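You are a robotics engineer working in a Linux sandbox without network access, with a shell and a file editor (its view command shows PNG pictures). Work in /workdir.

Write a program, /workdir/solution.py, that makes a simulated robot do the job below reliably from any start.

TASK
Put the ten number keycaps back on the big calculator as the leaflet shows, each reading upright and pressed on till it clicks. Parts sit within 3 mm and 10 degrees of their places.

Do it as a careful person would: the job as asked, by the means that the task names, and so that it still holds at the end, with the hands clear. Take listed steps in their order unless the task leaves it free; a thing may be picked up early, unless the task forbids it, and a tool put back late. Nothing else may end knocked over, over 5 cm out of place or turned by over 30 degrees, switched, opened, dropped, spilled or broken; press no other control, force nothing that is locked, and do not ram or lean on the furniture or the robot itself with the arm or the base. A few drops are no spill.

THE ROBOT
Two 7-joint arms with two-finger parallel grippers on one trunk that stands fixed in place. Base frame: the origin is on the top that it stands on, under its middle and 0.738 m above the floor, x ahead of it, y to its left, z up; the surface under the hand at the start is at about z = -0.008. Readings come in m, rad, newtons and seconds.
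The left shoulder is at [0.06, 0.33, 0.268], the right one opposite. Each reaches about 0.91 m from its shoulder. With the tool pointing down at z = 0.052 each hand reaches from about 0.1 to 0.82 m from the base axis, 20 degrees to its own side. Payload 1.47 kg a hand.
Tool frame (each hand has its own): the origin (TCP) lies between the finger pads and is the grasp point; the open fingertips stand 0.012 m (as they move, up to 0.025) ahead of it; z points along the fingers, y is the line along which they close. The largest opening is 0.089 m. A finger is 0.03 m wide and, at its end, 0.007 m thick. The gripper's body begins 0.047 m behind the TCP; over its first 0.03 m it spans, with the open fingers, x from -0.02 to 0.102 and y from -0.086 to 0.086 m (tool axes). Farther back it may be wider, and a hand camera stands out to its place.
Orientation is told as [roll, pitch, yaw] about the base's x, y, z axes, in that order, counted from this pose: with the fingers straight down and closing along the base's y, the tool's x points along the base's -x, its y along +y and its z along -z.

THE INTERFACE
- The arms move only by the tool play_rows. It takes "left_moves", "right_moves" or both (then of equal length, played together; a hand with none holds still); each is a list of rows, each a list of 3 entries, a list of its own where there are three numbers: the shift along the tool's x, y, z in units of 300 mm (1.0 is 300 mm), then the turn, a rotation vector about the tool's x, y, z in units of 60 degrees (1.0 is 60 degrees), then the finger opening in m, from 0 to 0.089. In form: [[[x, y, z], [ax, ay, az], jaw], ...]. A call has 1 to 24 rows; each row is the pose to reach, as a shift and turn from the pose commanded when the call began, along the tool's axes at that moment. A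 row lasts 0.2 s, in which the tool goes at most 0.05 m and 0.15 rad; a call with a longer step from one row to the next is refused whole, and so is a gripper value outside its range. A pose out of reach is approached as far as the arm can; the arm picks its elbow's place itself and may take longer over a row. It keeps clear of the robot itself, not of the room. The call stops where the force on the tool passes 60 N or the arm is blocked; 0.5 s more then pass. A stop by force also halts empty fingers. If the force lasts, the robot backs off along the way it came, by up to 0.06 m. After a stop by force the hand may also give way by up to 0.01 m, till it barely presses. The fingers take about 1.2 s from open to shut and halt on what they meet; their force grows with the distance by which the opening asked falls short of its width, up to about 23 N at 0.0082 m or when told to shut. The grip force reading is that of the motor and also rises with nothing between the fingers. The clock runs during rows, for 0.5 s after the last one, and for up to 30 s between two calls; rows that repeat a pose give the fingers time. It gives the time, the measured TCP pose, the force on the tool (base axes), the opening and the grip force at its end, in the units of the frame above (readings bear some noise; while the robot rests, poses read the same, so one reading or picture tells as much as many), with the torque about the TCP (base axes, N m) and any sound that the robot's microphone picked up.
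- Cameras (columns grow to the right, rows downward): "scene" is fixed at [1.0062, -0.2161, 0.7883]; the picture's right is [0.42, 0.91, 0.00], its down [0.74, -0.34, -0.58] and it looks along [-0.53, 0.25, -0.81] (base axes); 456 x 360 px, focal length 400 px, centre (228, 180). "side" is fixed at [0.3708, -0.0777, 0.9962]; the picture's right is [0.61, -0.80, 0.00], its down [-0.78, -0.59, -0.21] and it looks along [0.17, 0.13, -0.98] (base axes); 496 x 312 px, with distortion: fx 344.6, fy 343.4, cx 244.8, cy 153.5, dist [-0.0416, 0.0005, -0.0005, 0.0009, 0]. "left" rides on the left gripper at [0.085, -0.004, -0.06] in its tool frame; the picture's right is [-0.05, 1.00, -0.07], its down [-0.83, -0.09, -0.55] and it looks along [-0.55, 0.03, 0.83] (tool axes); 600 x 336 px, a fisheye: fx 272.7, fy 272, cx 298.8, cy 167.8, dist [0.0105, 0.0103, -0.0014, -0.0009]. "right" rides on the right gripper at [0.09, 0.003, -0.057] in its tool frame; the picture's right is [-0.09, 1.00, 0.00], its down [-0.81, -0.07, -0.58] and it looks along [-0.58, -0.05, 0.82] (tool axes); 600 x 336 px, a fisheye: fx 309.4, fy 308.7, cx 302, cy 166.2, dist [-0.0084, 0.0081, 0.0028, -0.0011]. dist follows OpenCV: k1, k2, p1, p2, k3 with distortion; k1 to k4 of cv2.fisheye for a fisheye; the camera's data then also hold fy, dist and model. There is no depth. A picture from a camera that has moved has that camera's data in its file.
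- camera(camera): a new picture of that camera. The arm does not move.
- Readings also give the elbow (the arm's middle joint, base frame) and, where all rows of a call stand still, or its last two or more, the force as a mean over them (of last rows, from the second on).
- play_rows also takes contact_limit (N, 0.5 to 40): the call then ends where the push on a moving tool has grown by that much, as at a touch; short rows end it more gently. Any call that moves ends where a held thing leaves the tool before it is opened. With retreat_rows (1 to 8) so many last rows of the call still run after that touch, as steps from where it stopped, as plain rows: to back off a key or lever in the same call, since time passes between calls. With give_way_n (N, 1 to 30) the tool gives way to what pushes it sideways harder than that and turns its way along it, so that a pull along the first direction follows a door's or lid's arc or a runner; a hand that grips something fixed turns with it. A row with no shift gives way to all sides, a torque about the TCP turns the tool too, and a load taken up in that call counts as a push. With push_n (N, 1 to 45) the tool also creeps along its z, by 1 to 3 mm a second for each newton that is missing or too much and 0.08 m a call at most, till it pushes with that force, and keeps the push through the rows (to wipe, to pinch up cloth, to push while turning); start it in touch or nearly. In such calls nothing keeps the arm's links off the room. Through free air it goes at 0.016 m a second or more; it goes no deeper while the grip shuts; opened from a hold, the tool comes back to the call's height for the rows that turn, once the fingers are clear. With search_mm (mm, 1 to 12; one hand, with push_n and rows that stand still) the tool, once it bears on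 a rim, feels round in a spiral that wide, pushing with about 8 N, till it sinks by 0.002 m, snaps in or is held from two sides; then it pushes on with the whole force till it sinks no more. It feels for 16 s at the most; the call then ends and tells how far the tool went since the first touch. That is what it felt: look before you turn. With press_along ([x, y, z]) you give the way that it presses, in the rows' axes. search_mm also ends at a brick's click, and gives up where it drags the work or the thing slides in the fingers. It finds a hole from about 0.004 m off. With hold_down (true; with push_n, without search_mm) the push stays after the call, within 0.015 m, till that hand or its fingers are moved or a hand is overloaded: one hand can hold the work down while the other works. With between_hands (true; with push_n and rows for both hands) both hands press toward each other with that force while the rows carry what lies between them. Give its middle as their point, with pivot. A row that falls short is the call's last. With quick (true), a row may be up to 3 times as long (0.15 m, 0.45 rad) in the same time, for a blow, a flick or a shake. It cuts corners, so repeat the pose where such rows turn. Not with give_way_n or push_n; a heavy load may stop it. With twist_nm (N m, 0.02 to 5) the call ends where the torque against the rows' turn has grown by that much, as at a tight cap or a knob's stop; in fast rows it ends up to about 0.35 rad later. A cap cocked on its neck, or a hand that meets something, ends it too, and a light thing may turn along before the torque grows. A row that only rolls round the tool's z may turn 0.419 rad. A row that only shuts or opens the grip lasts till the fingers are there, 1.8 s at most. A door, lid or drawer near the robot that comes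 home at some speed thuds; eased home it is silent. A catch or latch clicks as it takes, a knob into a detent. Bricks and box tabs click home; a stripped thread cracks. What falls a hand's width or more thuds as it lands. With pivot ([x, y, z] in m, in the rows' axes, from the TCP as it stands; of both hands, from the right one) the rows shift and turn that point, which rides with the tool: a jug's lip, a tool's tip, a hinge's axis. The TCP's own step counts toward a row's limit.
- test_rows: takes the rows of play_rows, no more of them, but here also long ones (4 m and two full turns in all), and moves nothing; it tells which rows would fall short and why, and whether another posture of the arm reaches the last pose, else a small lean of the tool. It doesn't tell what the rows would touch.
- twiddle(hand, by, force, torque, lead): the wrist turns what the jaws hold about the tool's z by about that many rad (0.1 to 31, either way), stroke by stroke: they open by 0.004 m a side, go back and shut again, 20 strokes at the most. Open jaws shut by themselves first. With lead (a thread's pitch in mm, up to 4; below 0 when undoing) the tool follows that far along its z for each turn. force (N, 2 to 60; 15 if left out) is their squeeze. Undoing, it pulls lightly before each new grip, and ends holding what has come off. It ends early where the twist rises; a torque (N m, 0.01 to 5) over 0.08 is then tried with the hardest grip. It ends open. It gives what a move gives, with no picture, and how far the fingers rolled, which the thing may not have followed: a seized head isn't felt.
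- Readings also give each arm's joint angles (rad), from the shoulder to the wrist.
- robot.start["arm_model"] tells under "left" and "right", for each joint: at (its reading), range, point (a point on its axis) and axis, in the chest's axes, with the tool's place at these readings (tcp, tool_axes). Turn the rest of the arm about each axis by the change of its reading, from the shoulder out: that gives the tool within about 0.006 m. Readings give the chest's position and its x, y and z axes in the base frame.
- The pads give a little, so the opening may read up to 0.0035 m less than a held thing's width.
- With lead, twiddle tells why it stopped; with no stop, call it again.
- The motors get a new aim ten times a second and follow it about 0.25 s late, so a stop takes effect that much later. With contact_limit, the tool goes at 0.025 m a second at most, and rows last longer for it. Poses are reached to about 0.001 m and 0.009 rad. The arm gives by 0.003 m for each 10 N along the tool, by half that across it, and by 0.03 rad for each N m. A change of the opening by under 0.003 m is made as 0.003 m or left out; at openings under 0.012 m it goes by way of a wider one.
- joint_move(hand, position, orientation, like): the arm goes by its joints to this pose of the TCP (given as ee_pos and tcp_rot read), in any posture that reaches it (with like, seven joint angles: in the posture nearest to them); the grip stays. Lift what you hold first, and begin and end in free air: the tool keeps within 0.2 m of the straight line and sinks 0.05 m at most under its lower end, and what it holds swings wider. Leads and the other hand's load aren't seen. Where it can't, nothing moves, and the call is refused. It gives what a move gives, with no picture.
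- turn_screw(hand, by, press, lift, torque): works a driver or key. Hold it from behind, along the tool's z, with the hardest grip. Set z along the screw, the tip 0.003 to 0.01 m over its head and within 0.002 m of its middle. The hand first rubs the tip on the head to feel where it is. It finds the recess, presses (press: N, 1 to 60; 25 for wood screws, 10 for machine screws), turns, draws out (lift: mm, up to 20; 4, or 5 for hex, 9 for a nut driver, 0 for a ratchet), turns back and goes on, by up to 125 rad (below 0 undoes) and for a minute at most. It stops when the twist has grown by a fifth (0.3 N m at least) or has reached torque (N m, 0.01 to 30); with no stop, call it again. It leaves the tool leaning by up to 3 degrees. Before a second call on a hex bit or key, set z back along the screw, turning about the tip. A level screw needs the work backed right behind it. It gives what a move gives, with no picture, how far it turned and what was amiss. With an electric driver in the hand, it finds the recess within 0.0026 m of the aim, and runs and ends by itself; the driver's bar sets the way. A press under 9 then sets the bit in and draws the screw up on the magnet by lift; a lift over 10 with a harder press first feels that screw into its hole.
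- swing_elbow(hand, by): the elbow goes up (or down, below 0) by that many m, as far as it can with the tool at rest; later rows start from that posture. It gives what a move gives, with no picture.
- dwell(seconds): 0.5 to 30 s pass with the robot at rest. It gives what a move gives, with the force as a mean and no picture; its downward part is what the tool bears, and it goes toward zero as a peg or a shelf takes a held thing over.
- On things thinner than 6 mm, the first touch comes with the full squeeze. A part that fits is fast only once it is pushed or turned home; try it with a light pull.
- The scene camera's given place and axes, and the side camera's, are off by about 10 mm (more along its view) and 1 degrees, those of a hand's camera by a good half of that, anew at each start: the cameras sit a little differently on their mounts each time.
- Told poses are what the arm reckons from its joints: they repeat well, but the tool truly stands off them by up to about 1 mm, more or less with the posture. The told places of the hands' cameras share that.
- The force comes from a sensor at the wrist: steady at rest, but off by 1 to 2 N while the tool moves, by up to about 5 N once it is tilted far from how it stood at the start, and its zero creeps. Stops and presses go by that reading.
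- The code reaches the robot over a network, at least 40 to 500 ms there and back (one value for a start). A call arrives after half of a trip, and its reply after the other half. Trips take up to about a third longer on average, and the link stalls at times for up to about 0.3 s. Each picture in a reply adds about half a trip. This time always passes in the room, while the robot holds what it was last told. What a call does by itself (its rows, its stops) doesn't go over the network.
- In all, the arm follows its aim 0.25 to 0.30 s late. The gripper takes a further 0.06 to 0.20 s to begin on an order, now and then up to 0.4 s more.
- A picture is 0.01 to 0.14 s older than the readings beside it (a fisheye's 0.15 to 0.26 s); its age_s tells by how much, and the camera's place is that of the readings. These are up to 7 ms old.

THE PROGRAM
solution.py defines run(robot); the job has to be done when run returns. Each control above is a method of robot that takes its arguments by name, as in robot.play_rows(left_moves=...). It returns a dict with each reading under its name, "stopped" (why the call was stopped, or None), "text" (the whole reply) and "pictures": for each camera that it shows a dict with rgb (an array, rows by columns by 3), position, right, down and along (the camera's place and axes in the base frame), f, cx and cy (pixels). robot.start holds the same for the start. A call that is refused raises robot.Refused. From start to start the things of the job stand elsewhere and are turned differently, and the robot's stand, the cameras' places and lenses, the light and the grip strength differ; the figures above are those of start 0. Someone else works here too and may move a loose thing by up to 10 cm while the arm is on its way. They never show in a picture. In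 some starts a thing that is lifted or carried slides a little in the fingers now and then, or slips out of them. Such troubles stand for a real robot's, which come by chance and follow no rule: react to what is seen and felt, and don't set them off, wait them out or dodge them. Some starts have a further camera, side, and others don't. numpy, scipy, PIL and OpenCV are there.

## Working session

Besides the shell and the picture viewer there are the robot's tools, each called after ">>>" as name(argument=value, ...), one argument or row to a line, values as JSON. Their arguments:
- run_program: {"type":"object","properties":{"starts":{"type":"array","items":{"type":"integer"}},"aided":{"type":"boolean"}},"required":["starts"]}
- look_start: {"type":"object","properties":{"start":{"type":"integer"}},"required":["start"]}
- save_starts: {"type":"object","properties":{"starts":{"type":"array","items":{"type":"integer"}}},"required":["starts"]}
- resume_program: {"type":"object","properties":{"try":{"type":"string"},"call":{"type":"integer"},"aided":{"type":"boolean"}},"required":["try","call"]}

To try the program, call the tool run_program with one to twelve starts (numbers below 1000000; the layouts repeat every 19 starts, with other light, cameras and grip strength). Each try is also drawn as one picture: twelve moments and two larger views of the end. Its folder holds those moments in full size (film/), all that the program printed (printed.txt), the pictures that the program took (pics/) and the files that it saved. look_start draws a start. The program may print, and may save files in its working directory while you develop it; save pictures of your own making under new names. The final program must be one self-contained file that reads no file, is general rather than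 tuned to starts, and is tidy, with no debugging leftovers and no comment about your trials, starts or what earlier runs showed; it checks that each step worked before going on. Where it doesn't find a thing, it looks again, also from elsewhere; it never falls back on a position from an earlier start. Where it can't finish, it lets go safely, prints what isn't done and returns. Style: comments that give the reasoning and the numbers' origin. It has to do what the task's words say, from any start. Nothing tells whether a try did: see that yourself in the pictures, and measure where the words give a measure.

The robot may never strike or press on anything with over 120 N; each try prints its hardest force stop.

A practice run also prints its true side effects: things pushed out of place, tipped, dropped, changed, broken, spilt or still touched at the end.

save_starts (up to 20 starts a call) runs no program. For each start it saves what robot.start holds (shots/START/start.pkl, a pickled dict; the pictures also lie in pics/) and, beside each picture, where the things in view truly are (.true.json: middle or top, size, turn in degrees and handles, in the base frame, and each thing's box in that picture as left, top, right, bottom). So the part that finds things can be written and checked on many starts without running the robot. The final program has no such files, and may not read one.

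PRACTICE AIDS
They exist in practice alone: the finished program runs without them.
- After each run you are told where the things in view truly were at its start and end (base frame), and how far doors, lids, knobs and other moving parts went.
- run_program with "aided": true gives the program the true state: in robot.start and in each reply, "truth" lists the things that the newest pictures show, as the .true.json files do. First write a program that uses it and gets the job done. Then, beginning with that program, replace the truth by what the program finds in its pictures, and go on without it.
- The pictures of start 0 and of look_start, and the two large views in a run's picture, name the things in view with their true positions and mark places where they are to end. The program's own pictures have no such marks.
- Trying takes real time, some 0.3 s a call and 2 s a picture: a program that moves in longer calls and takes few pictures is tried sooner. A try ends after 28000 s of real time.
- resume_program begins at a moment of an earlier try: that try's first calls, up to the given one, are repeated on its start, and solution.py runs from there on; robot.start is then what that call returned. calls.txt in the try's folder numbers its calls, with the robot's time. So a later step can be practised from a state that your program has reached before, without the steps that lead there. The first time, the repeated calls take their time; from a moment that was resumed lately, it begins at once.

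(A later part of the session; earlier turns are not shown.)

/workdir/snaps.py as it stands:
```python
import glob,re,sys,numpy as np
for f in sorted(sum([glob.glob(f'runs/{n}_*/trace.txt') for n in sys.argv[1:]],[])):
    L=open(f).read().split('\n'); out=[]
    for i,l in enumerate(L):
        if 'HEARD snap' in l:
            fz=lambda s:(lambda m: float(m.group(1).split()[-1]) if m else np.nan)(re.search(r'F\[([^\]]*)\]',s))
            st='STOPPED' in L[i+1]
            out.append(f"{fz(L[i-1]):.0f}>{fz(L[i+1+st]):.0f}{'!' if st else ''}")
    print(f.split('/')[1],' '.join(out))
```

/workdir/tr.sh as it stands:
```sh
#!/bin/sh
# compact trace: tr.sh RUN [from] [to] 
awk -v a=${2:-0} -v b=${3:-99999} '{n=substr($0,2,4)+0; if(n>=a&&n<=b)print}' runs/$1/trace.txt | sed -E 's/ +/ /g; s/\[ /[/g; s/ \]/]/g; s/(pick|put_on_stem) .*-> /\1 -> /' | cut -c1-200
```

>>> run_program(
  starts=[1000,2001,6011,20003,21006,22007,23011,24013,25017,26001,27008,28015],
)

```text
start 1000: the program ran to its end; ended at 1217 s after 677 calls; force stops 0; side effects: none; picture: runs/032_start1000/film.png
truly, at the start (base frame, m): big desk calculator middle [0.295, 0.085, 0.024], turned -117.0 degrees; number keycap middle [0.282, 0.276, 0.014], turned 54.0 degrees; number keycap middle [0.416, 0.353, 0.006], turned 27.0 degrees; number keycap middle [0.392, 0.228, 0.006], turned 70.0 degrees; number keycap middle [0.456, 0.227, 0.006], turned -153.0 degrees; number keycap middle [0.466, 0.343, 0.006], turned 80.0 degrees; number keycap middle [0.131, -0.015, 0.006], turned 80.0 degrees; number keycap middle [0.078, -0.113, 0.006], turned -146.0 degrees; number keycap middle [0.248, -0.093, 0.006], turned -27.0 degrees; number keycap middle [0.191, -0.211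, 0.006], turned -78.0 degrees; number keycap middle [0.076, -0.162, 0.006], turned 57.0 degrees; calculator leaflet middle [0.513, -0.03, 0.128], turned -120.0 degrees; blue keycap tray middle [0.44, 0.292, 0.002], turned -134.0 degrees; brown keycap tray middle [0.146, -0.109, 0.002], turned -122.0 degrees
truly, at the end (base frame, m): big desk calculator middle [0.295, 0.085, 0.024], turned -117.0 degrees; number keycap middle [0.286, 0.122, 0.023], turned -118.0 degrees; number keycap middle [0.284, 0.059, 0.023], turned -118.0 degrees; number keycap middle [0.262, 0.135, 0.023], turned -118.0 degrees; number keycap middle [0.26, 0.071, 0.023], turned -119.0 degrees; number keycap middle [0.237, 0.147, 0.023], turned -117.0 degrees; number keycap middle [0.311, 0.109, 0.023], turned -118.0 degrees; number keycap middle [0.249, 0.109, 0.023], turned -117.0 degrees; number keycap middle [0.273, 0.097, 0.023], turned -118.0 degrees; number keycap middle [0.298, 0.084, 0.023], turned -117.0 degrees; number keycap middle [0.236, 0.084, 0.023], turned -117.0 degrees
All ten keycaps are on.
filled [9, 8, 7, 6, 5, 4, 3, 2, 1, 0] real 1283 pics 98 fails {'refused': 1, 'reach': 1, 'descend': 1, 'transfer': 1} laid 3

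start 2001: the program ran to its end; ended at 910 s after 597 calls; force stops 0; side effects: none; picture: runs/032_start2001/film.png
truly, at the start (base frame, m): big desk calculator middle [0.337, 0.086, 0.026], turned -103.0 degrees; number keycap middle [0.32, 0.291, 0.007], turned 34.0 degrees; number keycap middle [0.342, 0.416, 0.007], turned -143.0 degrees; number keycap middle [0.466, 0.231, 0.007], turned 75.0 degrees; number keycap middle [0.409, 0.357, 0.007], turned -130.0 degrees; number keycap middle [0.388, 0.43, 0.007], turned 25.0 degrees; number keycap middle [0.239, -0.073, 0.007], turned -150.0 degrees; number keycap middle [0.207, -0.201, 0.007], turned 4.0 degrees; number keycap middle [0.368, -0.09, 0.007], turned -72.0 degrees; number keycap middle [0.318, -0.217, 0.007], turned -76.0 degrees; number keycap middle [0.237, -0.255, 0.007], turned 162.0 degrees; calculator leaflet middle [0.622, 0.04, 0.129], turned -102.0 degrees; brown keycap tray middle [0.281, -0.178, 0.003], turned -98.0 degrees; blue keycap tray middle [0.411, 0.362, 0.003], turned -101.0 degrees
truly, at the end (base frame, m): big desk calculator middle [0.337, 0.086, 0.026], turned -103.0 degrees; number keycap middle [0.319, 0.12, 0.025], turned -104.0 degrees; number keycap middle [0.334, 0.056, 0.025], turned -103.0 degrees; number keycap middle [0.291, 0.127, 0.025], turned -103.0 degrees; number keycap middle [0.306, 0.063, 0.025], turned -102.0 degrees; number keycap middle [0.263, 0.133, 0.025], turned -102.0 degrees; number keycap middle [0.347, 0.114, 0.025], turned -104.0 degrees; number keycap middle [0.285, 0.098, 0.025], turned -103.0 degrees; number keycap middle [0.312, 0.091, 0.025], turned -104.0 degrees; number keycap middle [0.34, 0.085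, 0.025], turned -105.0 degrees; number keycap middle [0.278, 0.069, 0.025], turned -103.0 degrees
All ten keycaps are on.
filled [9, 8, 7, 6, 5, 4, 3, 2, 1, 0] real 946 pics 81 fails {} laid 0

start 6011: the program ran to its end; ended at 909 s after 593 calls; force stops 0; side effects: none; picture: runs/032_start6011/film.png
truly, at the start (base frame, m): big desk calculator middle [0.345, -0.032, 0.024], turned -88.0 degrees; number keycap middle [0.276, 0.199, 0.004], turned 96.0 degrees; number keycap middle [0.309, 0.286, 0.004], turned -28.0 degrees; number keycap middle [0.317, 0.233, 0.004], turned -122.0 degrees; number keycap middle [0.414, 0.241, 0.004], turned -83.0 degrees; number keycap middle [0.346, 0.366, 0.004], turned -27.0 degrees; number keycap middle [0.28, -0.186, 0.004], turned -40.0 degrees; number keycap middle [0.252, -0.268, 0.01], turned 133.0 degrees; number keycap middle [0.345, -0.159, 0.004], turned 177.0 degrees; number keycap middle [0.357, -0.291, 0.004], turned 108.0 degrees; number keycap middle [0.311, -0.331, 0.004], turned 161.0 degrees; calculator leaflet middle [0.591, -0.102, 0.126], turned -80.0 degrees; brown keycap tray middle [0.352, -0.264, -0.001], turned -85.0 degrees; blue keycap tray middle [0.369, 0.261, -0.001], turned -107.0 degrees
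truly, at the end (base frame, m): big desk calculator middle [0.345, -0.032, 0.024], turned -88.0 degrees; number keycap middle [0.318, -0.003, 0.022], turned -88.0 degrees; number keycap middle [0.35, -0.062, 0.022], turned -88.0 degrees; number keycap middle [0.289, -0.004, 0.022], turned -87.0 degrees; number keycap middle [0.321, -0.063, 0.022], turned -89.0 degrees; number keycap middle [0.26, -0.005, 0.022], turned -88.0 degrees; number keycap middle [0.347, -0.001, 0.022], turned -86.0 degrees; number keycap middle [0.291, -0.034, 0.022], turned -86.0 degrees; number keycap middle [0.32, -0.033, 0.022], turned -87.0 degrees; number keycap middle [0.349, -0.032, 0.022], turned -88.0 degrees; number keycap middle [0.292, -0.064, 0.022], turned -87.0 degrees
All ten keycaps are on.
filled [9, 8, 7, 6, 5, 4, 3, 2, 1, 0] real 912 pics 88 fails {} laid 1

start 20003: the program ran to its end; ended at 1542 s after 958 calls; force stops 0; side effects: none; picture: runs/032_start20003/film.png
truly, at the start (base frame, m): big desk calculator middle [0.328, -0.073, 0.026], turned -84.0 degrees; number keycap middle [0.215, 0.03, 0.008], turned -72.0 degrees; number keycap middle [0.184, 0.123, 0.008], turned 73.0 degrees; number keycap middle [0.343, 0.104, 0.008], turned 50.0 degrees; number keycap middle [0.216, 0.181, 0.008], turned -84.0 degrees; number keycap middle [0.194, 0.254, 0.008], turned -30.0 degrees; number keycap middle [0.271, -0.263, 0.008], turned -159.0 degrees; number keycap middle [0.285, -0.332, 0.008], turned 28.0 degrees; number keycap middle [0.329, -0.235, 0.008], turned -73.0 degrees; number keycap middle [0.347, -0.285, 0.008], turned 162.0 degrees; number keycap middle [0.327, -0.362, 0.008], turned -161.0 degrees; calculator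 leaflet middle [0.546, -0.033, 0.13], turned -81.0 degrees; brown keycap tray middle [0.353, -0.305, 0.003], turned -80.0 degrees; blue keycap tray middle [0.251, 0.186, 0.003], turned -72.0 degrees
truly, at the end (base frame, m): big desk calculator middle [0.328, -0.073, 0.026], turned -84.0 degrees; number keycap middle [0.3, -0.046, 0.025], turned -85.0 degrees; number keycap middle [0.334, -0.101, 0.025], turned -84.0 degrees; number keycap middle [0.273, -0.049, 0.025], turned -85.0 degrees; number keycap middle [0.306, -0.104, 0.025], turned -85.0 degrees; number keycap middle [0.245, -0.052, 0.025], turned -83.0 degrees; number keycap middle [0.328, -0.044, 0.025], turned -84.0 degrees; number keycap middle [0.275, -0.078, 0.025], turned -85.0 degrees; number keycap middle [0.303, -0.075, 0.025], turned -84.0 degrees; number keycap middle [0.331, -0.072, 0.025], turned -85.0 degrees; number keycap middle [0.278, -0.106, 0.025], turned -84.0 degrees
All ten keycaps are on.
filled [9, 8, 7, 6, 5, 4, 3, 2, 1, 0] real 1719 pics 133 fails {'put_on_stem': 5} laid 9

start 21006: the program ran to its end; ended at 1087 s after 731 calls; force stops 0; side effects: none; picture: runs/032_start21006/film.png
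truly, at the start (base frame, m): big desk calculator middle [0.311, 0.086, 0.025], turned -100.0 degrees; number keycap middle [0.296, 0.271, 0.006], turned 9.0 degrees; number keycap middle [0.299, 0.349, 0.006], turned 45.0 degrees; number keycap middle [0.44, 0.271, 0.006], turned -11.0 degrees; number keycap middle [0.419, 0.321, 0.006], turned -124.0 degrees; number keycap middle [0.285, 0.422, 0.006], turned -79.0 degrees; number keycap middle [0.273, -0.099, 0.006], turned 127.0 degrees; number keycap middle [0.251, -0.183, 0.006], turned 90.0 degrees; number keycap middle [0.348, -0.067, 0.006], turned 93.0 degrees; number keycap middle [0.41, -0.172, 0.006], turned -54.0 degrees; number keycap middle [0.293, -0.209, 0.006], turned -166.0 degrees; calculator leaflet middle [0.598, 0.106, 0.128], turned -92.0 degrees; blue keycap tray middle [0.344, 0.36, 0.001], turned -80.0 degrees; brown keycap tray middle [0.331, -0.163, 0.001], turned -83.0 degrees
truly, at the end (base frame, m): big desk calculator middle [0.311, 0.085, 0.025], turned -99.0 degrees; number keycap middle [0.291, 0.119, 0.024], turned -100.0 degrees; number keycap middle [0.31, 0.055, 0.024], turned -98.0 degrees; number keycap middle [0.263, 0.123, 0.024], turned -99.0 degrees; number keycap middle [0.281, 0.06, 0.024], turned -99.0 degrees; number keycap middle [0.235, 0.128, 0.024], turned -99.0 degrees; number keycap middle [0.319, 0.114, 0.024], turned -99.0 degrees; number keycap middle [0.258, 0.094, 0.024], turned -99.0 degrees; number keycap middle [0.286, 0.089, 0.024], turned -100.0 degrees; number keycap middle [0.314, 0.085, 0.024], turned -100.0 degrees; number keycap middle [0.253, 0.065, 0.024], turned -99.0 degrees
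All ten keycaps are on.
filled [9, 8, 7, 6, 5, 4, 3, 2, 1, 0] real 1170 pics 102 fails {'pick': 1, 'put_on_stem': 2} laid 3

start 22007: the program ran to its end; ended at 1439 s after 867 calls; force stops 0; side effects: none; picture: runs/032_start22007/film.png
truly, at the start (base frame, m): big desk calculator middle [0.28, 0.163, 0.019], turned -84.0 degrees; number keycap middle [0.224, 0.328, 0.001], turned -152.0 degrees; number keycap middle [0.209, 0.393, 0.001], turned -48.0 degrees; number keycap middle [0.386, 0.357, 0.001], turned 101.0 degrees; number keycap middle [0.321, 0.426, 0.001], turned -59.0 degrees; number keycap middle [0.208, 0.521, 0.001], turned -84.0 degrees; number keycap middle [0.23, -0.028, 0.001], turned 31.0 degrees; number keycap middle [0.11, -0.112, -0.003], turned -133.0 degrees; number keycap middle [0.356, -0.072, 0.001], turned -127.0 degrees; number keycap middle [0.362, -0.135, 0.001], turned -98.0 degrees; number keycap middle [0.266, -0.184, 0.001], turned -57.0 degrees; calculator leaflet middle [0.55, 0.219, 0.123], turned -93.0 degrees; brown keycap tray middle [0.295, -0.099, -0.003], turned -86.0 degrees; blue keycap tray middle [0.27, 0.432, -0.003], turned -81.0 degrees
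truly, at the end (base frame, m): big desk calculator middle [0.28, 0.163, 0.019], turned -84.0 degrees; number keycap middle [0.254, 0.189, 0.017], turned -83.0 degrees; number keycap middle [0.286, 0.136, 0.017], turned -82.0 degrees; number keycap middle [0.227, 0.186, 0.017], turned -85.0 degrees; number keycap middle [0.26, 0.133, 0.017], turned -85.0 degrees; number keycap middle [0.2, 0.183, 0.017], turned -83.0 degrees; number keycap middle [0.28, 0.192, 0.017], turned -84.0 degrees; number keycap middle [0.23, 0.158, 0.017], turned -84.0 degrees; number keycap middle [0.257, 0.161, 0.017], turned -83.0 degrees; number keycap middle [0.283, 0.164, 0.017], turned -84.0 degrees; number keycap middle [0.233, 0.13, 0.017], turned -84.0 degrees
All ten keycaps are on.
filled [9, 8, 7, 6, 5, 4, 3, 2, 1, 0] real 1508 pics 128 fails {'identify': 1, 'put_on_stem': 3, 'pick': 1, 'reach': 1, 'press': 1} laid 5

start 23011: the program ran to its end; ended at 1126 s after 752 calls; force stops 0; side effects: none; picture: runs/032_start23011/film.png
truly, at the start (base frame, m): big desk calculator middle [0.314, 0.022, 0.026], turned -95.0 degrees; number keycap middle [0.228, 0.187, 0.009], turned 136.0 degrees; number keycap middle [0.266, 0.274, 0.009], turned -33.0 degrees; number keycap middle [0.398, 0.171, 0.009], turned -86.0 degrees; number keycap middle [0.309, 0.312, 0.009], turned 118.0 degrees; number keycap middle [0.343, 0.347, 0.009], turned 87.0 degrees; number keycap middle [0.223, -0.158, 0.009], turned 104.0 degrees; number keycap middle [0.187, -0.228, 0.009], turned 120.0 degrees; number keycap middle [0.303, -0.185, 0.009], turned 9.0 degrees; number keycap middle [0.351, -0.231, 0.009], turned 131.0 degrees; number keycap middle [0.24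, -0.32, 0.009], turned 12.0 degrees; calculator leaflet middle [0.573, -0.048, 0.13], turned -91.0 degrees; brown keycap tray middle [0.273, -0.227, 0.004], turned -99.0 degrees; blue keycap tray middle [0.345, 0.286, 0.004], turned -103.0 degrees
truly, at the end (base frame, m): big desk calculator middle [0.314, 0.022, 0.026], turned -95.0 degrees; number keycap middle [0.292, 0.052, 0.025], turned -94.0 degrees; number keycap middle [0.315, -0.006, 0.025], turned -94.0 degrees; number keycap middle [0.265, 0.054, 0.025], turned -95.0 degrees; number keycap middle [0.288, -0.004, 0.025], turned -94.0 degrees; number keycap middle [0.238, 0.056, 0.025], turned -93.0 degrees; number keycap middle [0.319, 0.049, 0.025], turned -94.0 degrees; number keycap middle [0.263, 0.026, 0.025], turned -94.0 degrees; number keycap middle [0.29, 0.024, 0.025], turned -95.0 degrees; number keycap middle [0.317, 0.021, 0.025], turned -95.0 degrees; number keycap middle [0.261, -0.002, 0.025], turned -93.0 degrees
All ten keycaps are on.
filled [9, 8, 7, 6, 5, 4, 3, 2, 1, 0] real 1231 pics 102 fails {'put_on_stem': 1, 'refused': 2, 'reach': 1, 'descend': 1, 'transfer': 1} laid 4

start 24013: the program ran to its end; ended at 1169 s after 764 calls; force stops 0; side effects: none; picture: runs/032_start24013/film.png
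truly, at the start (base frame, m): big desk calculator middle [0.301, 0.047, 0.023], turned -87.0 degrees; number keycap middle [0.214, 0.242, 0.005], turned -163.0 degrees; number keycap middle [0.212, 0.295, 0.005], turned 79.0 degrees; number keycap middle [0.355, 0.244, 0.005], turned -42.0 degrees; number keycap middle [0.421, 0.238, 0.001], turned -163.0 degrees; number keycap middle [0.225, 0.427, 0.005], turned -151.0 degrees; number keycap middle [0.234, -0.115, 0.005], turned -111.0 degrees; number keycap middle [0.206, -0.148, 0.005], turned 56.0 degrees; number keycap middle [0.317, -0.081, 0.005], turned -1.0 degrees; number keycap middle [0.298, -0.147, 0.005], turned -158.0 degrees; number keycap middle [0.25, -0.252, 0.005], turned 16.0 degrees; calculator leaflet middle [0.556, -0.019, 0.128], turned -81.0 degrees; brown keycap tray middle [0.296, -0.183, 0.001], turned -89.0 degrees; blue keycap tray middle [0.279, 0.326, 0.001], turned -86.0 degrees
truly, at the end (base frame, m): big desk calculator middle [0.301, 0.047, 0.023], turned -87.0 degrees; number keycap middle [0.276, 0.073, 0.021], turned -87.0 degrees; number keycap middle [0.306, 0.02, 0.021], turned -88.0 degrees; number keycap middle [0.249, 0.072, 0.021], turned -87.0 degrees; number keycap middle [0.279, 0.018, 0.021], turned -86.0 degrees; number keycap middle [0.223, 0.07, 0.021], turned -87.0 degrees; number keycap middle [0.302, 0.075, 0.021], turned -87.0 degrees; number keycap middle [0.251, 0.044, 0.021], turned -86.0 degrees; number keycap middle [0.277, 0.046, 0.021], turned -86.0 degrees; number keycap middle [0.304, 0.047, 0.021], turned -85.0 degrees; number keycap middle [0.253, 0.017, 0.021], turned -86.0 degrees
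All ten keycaps are on.
filled [9, 8, 7, 6, 5, 4, 3, 2, 1, 0] real 1245 pics 110 fails {'pick': 1, 'refused': 4, 'reach': 1, 'descend': 1, 'transfer': 1} laid 5

start 25017: the program ran to its end; ended at 1058 s after 688 calls; force stops 0; side effects: none; picture: runs/032_start25017/film.png
truly, at the start (base frame, m): big desk calculator middle [0.316, -0.002, 0.029], turned -104.0 degrees; number keycap middle [0.3, 0.227, 0.01], turned -147.0 degrees; number keycap middle [0.306, 0.272, 0.01], turned 161.0 degrees; number keycap middle [0.386, 0.182, 0.01], turned 118.0 degrees; number keycap middle [0.402, 0.244, 0.01], turned 30.0 degrees; number keycap middle [0.376, 0.343, 0.01], turned 75.0 degrees; number keycap middle [0.219, -0.187, 0.01], turned -81.0 degrees; number keycap middle [0.196, -0.309, 0.01], turned -87.0 degrees; number keycap middle [0.375, -0.184, 0.01], turned 147.0 degrees; number keycap middle [0.373, -0.25, 0.01], turned 155.0 degrees; number keycap middle [0.258, -0.354, 0.01], turned -64.0 degrees; brown keycap tray middle [0.294, -0.275, 0.005], turned -89.0 degrees; calculator leaflet middle [0.607, -0.053, 0.132], turned -101.0 degrees; blue keycap tray middle [0.388, 0.293, 0.005], turned -99.0 degrees
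truly, at the end (base frame, m): big desk calculator middle [0.316, -0.002, 0.029], turned -104.0 degrees; number keycap middle [0.299, 0.033, 0.027], turned -104.0 degrees; number keycap middle [0.312, -0.032, 0.027], turned -104.0 degrees; number keycap middle [0.271, 0.04, 0.027], turned -104.0 degrees; number keycap middle [0.284, -0.024, 0.027], turned -104.0 degrees; number keycap middle [0.243, 0.047, 0.027], turned -104.0 degrees; number keycap middle [0.326, 0.026, 0.027], turned -105.0 degrees; number keycap middle [0.263, 0.011, 0.027], turned -104.0 degrees; number keycap middle [0.291, 0.004, 0.027], turned -105.0 degrees; number keycap middle [0.319, -0.003, 0.027], turned -104.0 degrees; number keycap middle [0.256, -0.017, 0.027], turned -104.0 degrees
All ten keycaps are on.
filled [9, 8, 7, 6, 5, 4, 3, 2, 1, 0] real 1089 pics 103 fails {'reach': 1, 'pick': 1} laid 3

start 26001: the program ran to its end; ended at 1288 s after 756 calls; force stops 0; side effects: none; picture: runs/032_start26001/film.png
truly, at the start (base frame, m): big desk calculator middle [0.294, 0.078, 0.018], turned -123.0 degrees; number keycap middle [0.329, 0.28, 0.001], turned 31.0 degrees; number keycap middle [0.358, 0.351, 0.001], turned 27.0 degrees; number keycap middle [0.445, 0.219, 0.001], turned 8.0 degrees; number keycap middle [0.408, 0.325, 0.001], turned 22.0 degrees; number keycap middle [0.44, 0.358, 0.001], turned 140.0 degrees; number keycap middle [0.138, -0.028, 0.001], turned -110.0 degrees; number keycap middle [0.12, -0.103, 0.001], turned -159.0 degrees; number keycap middle [0.236, -0.072, 0.001], turned 117.0 degrees; number keycap middle [0.254, -0.123, 0.001], turned 160.0 degrees; number keycap middle [0.087, -0.192, 0.001], turned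 72.0 degrees; calculator leaflet middle [0.515, -0.076, 0.123], turned -122.0 degrees; brown keycap tray middle [0.166, -0.134, -0.003], turned -121.0 degrees; blue keycap tray middle [0.447, 0.311, -0.003], turned -122.0 degrees
truly, at the end (base frame, m): big desk calculator middle [0.295, 0.078, 0.018], turned -123.0 degrees; number keycap middle [0.29, 0.114, 0.017], turned -123.0 degrees; number keycap middle [0.282, 0.052, 0.017], turned -124.0 degrees; number keycap middle [0.267, 0.129, 0.017], turned -123.0 degrees; number keycap middle [0.259, 0.067, 0.017], turned -123.0 degrees; number keycap middle [0.244, 0.144, 0.017], turned -122.0 degrees; number keycap middle [0.312, 0.1, 0.017], turned -123.0 degrees; number keycap middle [0.252, 0.106, 0.017], turned -124.0 degrees; number keycap middle [0.274, 0.091, 0.017], turned -122.0 degrees; number keycap middle [0.297, 0.076, 0.017], turned -127.0 degrees; number keycap middle [0.236, 0.082, 0.017], turned -123.0 degrees
All ten keycaps are on.
filled [9, 8, 7, 6, 5, 4, 3, 2, 1, 0] real 1334 pics 106 fails {'pick': 1, 'put_on_stem': 1} laid 3

start 27008: the program ran to its end; ended at 1423 s after 853 calls; force stops 0; side effects: none; picture: runs/032_start27008/film.png
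truly, at the start (base frame, m): big desk calculator middle [0.294, 0.078, 0.018], turned -123.0 degrees; number keycap middle [0.329, 0.28, 0.001], turned 31.0 degrees; number keycap middle [0.358, 0.351, 0.001], turned 27.0 degrees; number keycap middle [0.445, 0.219, 0.001], turned 8.0 degrees; number keycap middle [0.408, 0.325, 0.001], turned 22.0 degrees; number keycap middle [0.44, 0.358, 0.001], turned 140.0 degrees; number keycap middle [0.138, -0.028, 0.001], turned -110.0 degrees; number keycap middle [0.12, -0.103, 0.001], turned -159.0 degrees; number keycap middle [0.236, -0.072, 0.001], turned 117.0 degrees; number keycap middle [0.254, -0.123, 0.001], turned 160.0 degrees; number keycap middle [0.087, -0.192, 0.001], turned 72.0 degrees; calculator leaflet middle [0.515, -0.076, 0.123], turned -122.0 degrees; blue keycap tray middle [0.447, 0.311, -0.003], turned -122.0 degrees
truly, at the end (base frame, m): big desk calculator middle [0.294, 0.077, 0.018], turned -123.0 degrees; number keycap middle [0.289, 0.114, 0.017], turned -123.0 degrees; number keycap middle [0.281, 0.052, 0.017], turned -123.0 degrees; number keycap middle [0.266, 0.128, 0.017], turned -123.0 degrees; number keycap middle [0.258, 0.066, 0.017], turned -123.0 degrees; number keycap middle [0.243, 0.143, 0.017], turned -123.0 degrees; number keycap middle [0.311, 0.099, 0.017], turned -121.0 degrees; number keycap middle [0.251, 0.105, 0.017], turned -123.0 degrees; number keycap middle [0.273, 0.09, 0.017], turned -122.0 degrees; number keycap middle [0.296, 0.075, 0.017], turned -123.0 degrees; number keycap middle [0.235, 0.081, 0.017], turned -123.0 degrees
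All ten keycaps are on.
filled [9, 8, 7, 6, 5, 4, 3, 2, 1, 0] real 1495 pics 125 fails {'put_on_stem': 5} laid 7

start 28015: the program ran to its end; ended at 993 s after 635 calls; force stops 0; side effects: none; picture: runs/032_start28015/film.png
truly, at the start (base frame, m): big desk calculator middle [0.294, 0.078, 0.018], turned -123.0 degrees; number keycap middle [0.329, 0.28, 0.001], turned 31.0 degrees; number keycap middle [0.358, 0.351, 0.001], turned 27.0 degrees; number keycap middle [0.445, 0.219, 0.001], turned 8.0 degrees; number keycap middle [0.408, 0.325, 0.001], turned 22.0 degrees; number keycap middle [0.44, 0.358, 0.001], turned 140.0 degrees; number keycap middle [0.138, -0.028, 0.001], turned -110.0 degrees; number keycap middle [0.12, -0.103, 0.001], turned -159.0 degrees; number keycap middle [0.236, -0.072, 0.001], turned 117.0 degrees; number keycap middle [0.254, -0.123, 0.001], turned 160.0 degrees; number keycap middle [0.087, -0.192, 0.001], turned 72.0 degrees; calculator leaflet middle [0.515, -0.076, 0.123], turned -122.0 degrees; blue keycap tray middle [0.447, 0.311, -0.003], turned -122.0 degrees; brown keycap tray middle [0.166, -0.134, -0.003], turned -121.0 degrees
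truly, at the end (base frame, m): big desk calculator middle [0.294, 0.077, 0.018], turned -123.0 degrees; number keycap middle [0.289, 0.114, 0.017], turned -123.0 degrees; number keycap middle [0.282, 0.052, 0.017], turned -124.0 degrees; number keycap middle [0.266, 0.129, 0.017], turned -123.0 degrees; number keycap middle [0.259, 0.067, 0.017], turned -123.0 degrees; number keycap middle [0.244, 0.144, 0.017], turned -123.0 degrees; number keycap middle [0.312, 0.099, 0.017], turned -123.0 degrees; number keycap middle [0.251, 0.105, 0.017], turned -122.0 degrees; number keycap middle [0.274, 0.09, 0.017], turned -123.0 degrees; number keycap middle [0.297, 0.076, 0.017], turned -123.0 degrees; number keycap middle [0.236, 0.082, 0.017], turned -122.0 degrees
All ten keycaps are on.
filled [9, 8, 7, 6, 5, 4, 3, 2, 1, 0] real 1018 pics 90 fails {} laid 2
```

```bash
cd /workdir && grep -n -E "press .*False|REACH|REFUSED|DESCENT|HEARD [^s]|TEXT|STOPPED|pick .*False" runs/032_*/trace.txt | sed -E 's/ +/ /g; s/runs.032_start//; s/.trace.txt:[0-9]+://; s/pick .*-> /pick -> /' | cut -c1-190; python3 snaps.py 032 | tail -15
```

```text
1000[ 241 466s v 45] pick -> True 
1000[ 311 591s v 54] pick -> True 
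1000[ 488 885s v 75] pick -> True 
1000[ 547 983s v 83] REFUSED joint_move it found no way there; nothing moved left [ 0.086 -0.124 0.13 ] [1.43 0.24 0.02 2.01 0.13 1.13 0.42]
1000[ 549 988s v 83] REACH left hand ou row 1 (row 1: the arm would meet the other arm; short by 0.02 m and 0.0 rad)
1000[ 550 990s v 83] DESCENT FAILED T[ 85.7 -123.7 69. ]y-55.6 False
20003[ 208 373s v 42] pick -> True 
20003[ 569 945s v 85] pick -> True 
20003[ 809 1327s v114] pick -> True 
20003[ 885 1436s v123] pick -> True 
21006[ 353 530s v 56] pick -> False 
21006[ 580 872s v 82] pick -> True 
22007[ 245 449s v 52] pick -> True 
22007[ 554 935s v 89] pick -> True 
22007[ 774 1283s v116] pick -> False 
22007[ 825 1361s v123] REACH left hand ou row 1 (row 1: the arm would meet the robot's body; short by 0.003 m and 0.0 rad)
22007[ 827 1365s v123] press left 0 -> False 
23011[ 442 672s v 66] pick -> True 
23011[ 518 787s v 75] pick -> True 
23011[ 583 880s v 83] REFUSED joint_move it found no way there; nothing moved left [ 0.19 -0.226 0.28 ] [ 1.34 0.33 0. 1.47 -0. 1.34 1.86]
23011[ 583 880s v 83] REFUSED joint_move it found no way there; nothing moved left [ 0.19 -0.226 0.33 ] [ 1.34 0.34 0. 1.31 -0. 1.49 1.86]
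23011[ 585 885s v 83] REACH left hand ou row 2 (row 2: the arm would meet the other arm; short by 0.03 m and 0.0 rad)
23011[ 586 890s v 83] DESCENT FAILED T[ 190.1 -226.5 71.5]y30.0 False
23011[ 599 913s v 84] pick -> True 
24013[ 199 327s v 40] pick -> True 
24013[ 264 422s v 49] pick -> False 
24013[ 363 585s v 61] pick -> True 
24013[ 457 725s v 73] REFUSED joint_move it found no way there; nothing moved right [0.214 0.242 0.13 ] [ 1.31 0.5 -0. 1.65 0. 0.99 -0.55]
24013[ 458 726s v 73] REFUSED joint_move it found no way there; nothing moved right [0.214 0.242 0.2 ] [ 1.31 0.44 -0. 1.54 0. 1.16 -0.55]
24013[ 459 727s v 73] REFUSED joint_move it found no way there; nothing moved right [0.214 0.242 0.28 ] [ 1.31 0.41 -0. 1.35 0. 1.38 -0.55]
24013[ 460 728s v 73] REFUSED joint_move it found no way there; nothing moved right [0.214 0.242 0.33 ] [ 1.31 0.44 -0. 1.17 0. 1.54 -0.55]
24013[ 463 731s v 73] REACH right hand o row 2 (row 2: the arm would meet the other arm; short by 0.034 m and 0.0 rad)
24013[ 464 735s v 73] DESCENT FAILED T[213.9 242.3 68. ]y106.6 False
24013[ 477 761s v 74] pick -> True 
24013[ 585 919s v 87] pick -> True 
24013[ 690 1072s v100] pick -> True 
25017[ 411 643s v 66] REACH right hand o row 11 (row 11: the arm would meet the robot's body; short by 0.004 m and 0.0 rad)
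25017[ 411 646s v 66] pick -> False 
25017[ 439 687s v 70] pick -> True 
25017[ 508 790s v 79] pick -> True 
25017[ 577 894s v 88] pick -> True 
26001[ 271 511s v 50] pick -> False 
26001[ 342 637s v 58] pick -> True 
26001[ 574 1011s v 85] pick -> True 
27008[ 373 654s v 64] pick -> True 
27008[ 551 925s v 85] pick -> True 
28015[ 274 463s v 48] pick -> True 
28015[ 459 739s v 69] pick -> True 
6011[ 457 709s v 70] pick -> True 
032_start1000 0>7 -0>7 7>14 7>15 0>7 -0>8 7>13 6>14 8>15 1>8
032_start20003 21>27 32>36 29>32 34>38 32>37 27>31 34>39 32>38 31>37 30>35
032_start2001 34>38 28>33 32>35 28>32 34>37 33>36 22>27 28>31 28>32 28>34
032_start21006 34>36 30>33 32>37 32>38 25>31 21>27 27>31 29>34 22>26 28>35
032_start22007 10>19 15>20 8>15 16>23 15>23 8>16 16>21 8>16 24>28 25>27
032_start23011 33>35 29>32 32>35 29>32 29>33 26>32 25>27 24>31 28>30 26>30
032_start24013 1>8 1>7 1>7 1>7 1>7 1>8 2>8 1>6 1>7 1>8
032_start25017 6>13 6>12 6>13 0>6 13>18 8>14 0>9 0>10 1>7 8>15
032_start26001 31>38 28>30 14>21 22>26 28>31 15>21 24>27 23>27 22>26 24>29
032_start27008 1>8 1>7 0>7 1>8 0>7 0>7 1>6 1>7 1>7 1>8
032_start28015 8>14 6>12 8>14 15>22 21>26 7>15 17>22 0>8 8>16 8>16
032_start6011 0>6 1>6 1>6 6>12 1>7 6>12 7>14 1>7 1>7 0>6
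```

```bash
cd /workdir && sh tr.sh 032_start22007 765 870 | grep -vE "look|set_jaw|take_stock|inspect_spot|move_cap|sits_on" | cut -c1-150; sh tr.sh 032_start21006 345 372 | grep -E "pick|identify|choose"; sh tr.sh 032_start24013 255 285 | grep -E "pick|identify|sits"; sh tr.sh 032_start26001 262 292 | grep -E "pick|identify|sits"
```

```text
[765 1269s v115] T[227.4 185.4 48.8]y6.4 F[-2.8 2.6 16.1] w0.0
[766 1270s v115] T[227.4 185.3 48.6]y6.4 F[-4.5 4.4 24.4] w0.0
[767 1272s v115] HEARD snap
[767 1272s v115] T[227.4 185.5 48.5]y6.3 F[-5.7 1.3 28.2] w0.0
[768 1273s v115] T[226.9 185.7 47.8]y6.4 F[-3.5 4.3 33.7] w0.0
[769 1275s v115] press left 1 -> True 
[769 1275s v115] fit 1 -> True 
[769 1275s v115] choose_plan -> Plan(3.9 left [0] stem=True open34 in-tool[-0. 0. 22.6] goal[200. 183. 40.] lean0 q7 0.8>2.0) 
[772 1282s v115] transfer -> True left T[207.8 520.6 64.4]y96.2[-0.9 -0.5 -0. 3. -0. 0.6 0.8]
[774 1283s v116] pick -> False 
[777 1288s v116] let_go left 0.0340 -> None 
[779 1290s v116] transfer -> True left T[229.2 469.4 311.2]y90.0[-0.2 -1.2 0.1 2.7 -0.5 1.5 1.4]
[783 1298s v117] transfer -> True left T[240.9 484. 66.4]y120.0[-0.3 -0.3 0.1 3. -0.8 0.8 2.4]
[785 1299s v118] find_face_up -> Cap(0 0.98 sup0.73 m0.95 at[209.9 521.4 1.6] tilt0 yaw-84) 
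[788 1305s v118] transfer -> True left T[217.1 529.6 82.6]y180.0[-0.9 -0.5 0. 3. 0. 0.7 2.2]
[790 1306s v119] identify [0.21 0.521 0.006] view -> Cap(0 0.96 sup0.71 m0.91 at[209.9 521.2 2.1] tilt0 yaw-84) 
[790 1306s v119] choose_plan -> Plan(3.7 left [2] stem=True open34 in-tool[0. -0. 22.6] goal[200. 183. 40.] lean0 q7 -2.4>-1.2) 
[793 1317s v119] transfer -> True left T[209.9 521.2 64.7]y-83.9[-0.8 -0.5 -0.1 3. -0.1 0.6 -2.3]
[797 1323s v120] touch left [-0. -0. -0.024] -> True T[210.2 520.7 19.5]y-84.0 F[-0.1 -0.8 -0.1] w34.0
[804 1333s v120] pick -> True 
[807 1336s v121] lift left [0.1 -0.5 -0.3] -> True T[210.2 520.8 28.9]y-84.0 F[-0.4 -0.8 -0.7] w18.8
[807 1336s v121] find_held -> T[1.2 -0.1 22.6]y-0.0 
[809 1341s v121] carry -> True T[200.5 183.1 61.1]y-83.2 F[-0.4 -0.9 -0.1] w18.8
[811 1342s v122] find_held -> T[1.1 -0.2 22.6]y-0.0 
[811 1342s v122] track_keypad view -> True T[255.7 161.1 -8.7]y-83.5 share 1.00
[813 1346s v122] touch left [-0. -0. -0.009] 6 -> True T[199.7 181.5 44.7]y-83.2 F[-0.4 -0.6 0.] w18.8
[814 1346s v122] T[199.7 181.5 44.7]y-83.2 F[-0.4 -0.6 0.] w18.8
[815 1347s v122] T[199.5 181.6 42.6]y-83.2 F[-0.3 0. -0.3] w18.8
[818 1353s v122] let_go left 0.0213 -> None 
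[818 1353s v122] put_on_stem -> True 
[820 1354s v123] track_keypad view -> True T[256. 161.3 -8.7]y-83.6 share 0.97
[820 1354s v123] shows_on_stem view 0 -> True 
[823 1360s v123] touch left [-0. -0. -0.013] -> True T[200.4 182.2 49.3]y-83.2 F[-0.1 -0.4 0.2] w0.0
[823 1360s v123] touch_place left 0 0.0342 -> 0.0011 
[824 1360s v123] T[200.4 182.2 49.3]y-83.2 F[-0.1 -0.4 0.2] w0.0
[825 1361s v123] REACH left hand ou row 1 (row 1: the arm would meet the robot's body; short by 0.003 m and 0.0 rad)
[825 1361s v123] T[200.1 182.5 49.2]y-83.2 F[-1. 0.4 3.1] w0.0
[826 1362s v123] T[200.2 182.5 49.2]y-83.2 F[-0.9 0.6 2.9] w0.0
[827 1365s v123] press left 0 -> False 
[829 1369s v123] transfer -> True left T[220. 680. 380.]y-31.0[-1.1 -0.3 -0. 1.9 -0. 1.5 -1.7]
[830 1373s v123] transfer -> True right T[239.5 88.9 143.3]y90.8[1.2 -0.1 -0. 2.6 1.1 0.2 -1.4]
[832 1374s v124] track_keypad view -> True T[256.2 160. -8.7]y-84.1 share 0.96
[832 1374s v124] changed_spots -> ([0.2 0.185 0.024],[0.245 0.144 0.024],[0.242 0.172 0.024]) 
[834 1378s v124] transfer -> True right T[199.9 121.7 82.1]y90.0[1.3 0.1 0.1 2.4 1.7 0.1 -1.9]
[836 1380s v125] find_face_up -> Cap(0 0.97 sup0.78 m0.99 at[200. 181.7 20.9] tilt0 yaw-84) 
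[838 1385s v125] transfer -> True right T[220. -680. 380.]y31.0[-1.1 -0.3 -0. 1.9 -0. 1.5 -1.7]
[840 1393s v125] transfer -> True left T[207.7 178.4 99.9]y90.0[0.3 -0.9 0.7 3. 0.6 1. 1.9]
[842 1394s v126] identify [0.2 0.185 0.023] view -> Cap(0 0.96 sup0.74 m0.94 at[199.7 182. 18.5] tilt0 yaw-84) 
[842 1394s v126] search_calculator -> None 
[844 1400s v126] transfer -> True left T[220. 680. 380.]y-31.0[-1.1 -0.3 -0. 1.9 -0. 1.5 -1.7]
[846 1409s v126] transfer -> True right T[200.1 182. 87.8]y-174.1[1.2 0.4 0.1 2. -0. 0.8 -1.9]
[846 1409s v126] go_over 0 -> right 
[848 1410s v127] track_keypad view -> True T[255.5 160.6 -8.7]y-84.0 share 0.91
[848 1410s v127] shows_on_stem view 0 -> True 
[851 1416s v127] touch right [-0. -0. -0.013] -> True T[199.7 182.8 49.4]y-173.9 F[0.3 0. 1.1] w0.0
[851 1416s v127] touch_place right 0 0.0342 -> 0.0012 
[852 1416s v127] T[199.7 182.8 49.4]y-173.9 F[0.3 0. 1.1] w0.0
[853 1417s v127] T[200. 183.6 49.1]y-173.9 F[-0.3 -1.6 6.1] w0.0
[854 1418s v127] T[200.1 183.6 49.]y-173.9 F[-1.2 -3. 10.9] w0.0
[855 1420s v127] T[200. 183.4 48.9]y-174.0 F[-0.4 -3.3 15.3] w0.0
[856 1421s v127] T[200. 183.3 48.8]y-173.9 F[-0.9 -3.5 19.8] w0.0
[857 1422s v127] T[200. 183.3 48.7]y-173.9 F[-1. -4.5 24.7] w0.0
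[858 1424s v127] HEARD snap
[858 1424s v127] T[200. 183.2 48.7]y-173.9 F[-1.1 -3.7 27.3] w0.0
[859 1425s v127] T[199.6 182.9 47.9]y-173.9 F[-1.2 -5.3 31.4] w0.0
[860 1427s v127] press right 0 -> True 
[860 1427s v127] fit 0 -> True 
[863 1432s v127] transfer -> True right T[285.8 68.8 106.3]y90.0[1. 0. 0.1 2.5 1.3 0.3 -1.7]
[865 1434s v128] track_keypad view -> True T[256.7 160.1 -8.7]y-84.1 share 0.90
[865 1434s v128] shows_on_stem view 9 -> True 
[865 1434s v128] shows_on_stem view 8 -> True 
[865 1434s v128] shows_on_stem view 7 -> True 
[865 1434s v128] shows_on_stem view 6 -> True 
[865 1434s v128] shows_on_stem view 5 -> True 
[865 1434s v128] shows_on_stem view 4 -> True 
[865 1434s v128] shows_on_stem view 3 -> True 
[865 1434s v128] shows_on_stem view 2 -> True 
[865 1434s v128] shows_on_stem view 1 -> True 
[865 1434s v128] shows_on_stem view 0 -> True 
[865 1434s v128] check_keys -> None 
[865 1434s v128] do -> None 
[867 1439s v128] transfer -> True right T[220. -680. 380.]y31.0[-1.1 -0.3 -0. 1.9 0. 1.5 -1.7]
[348 520s v 55] choose_plan -> Plan(1.2 left [0] stem=True open34 in-tool[-0. 0. 22.6] goal[286. 90. 47.] lean0 q7 -0.6>2.2) 
[353 530s v 56] pick -> False 
[369 551s v 59] identify [0.382 -0.148 0.011] view -> Cap(5 0.98 sup0.72 m0.94 at[383.4 -148.3 6.3] tilt0 yaw92) 
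[369 551s v 59] choose_plan -> Plan(1.4 right [0] stem=True open34 in-tool[-0. 0. 22.6] goal[286. 90. 47.] lean0 q7 2.0>-0.3) 
[258 409s v 48] sits_on_stem Cap(8 0.95 sup0.69 m0.89 at[297.7 -147. 5.9] tilt0 yaw-158) 8 -> False 
[264 422s v 49] pick -> False 
[280 444s v 52] identify [0.26 -0.203 0.01] view -> Cap(8 0.97 sup0.64 m0.85 at[260. -202.7 5.8] tilt0 yaw-155) 
[280 444s v 52] sits_on_stem Cap(8 0.97 sup0.64 m0.85 at[260. -202.7 5.8] tilt0 yaw-155) 8 -> False 
[271 511s v 50] pick -> False 
[287 537s v 53] identify [0.199 -0.129 0.006] view -> Cap(8 0.97 sup0.70 m0.91 at[198.9 -128.6 2.3] tilt0 yaw160) 
[287 537s v 53] sits_on_stem Cap(8 0.97 sup0.70 m0.91 at[198.9 -128.6 2.3] tilt0 yaw160) 8 -> False 
```

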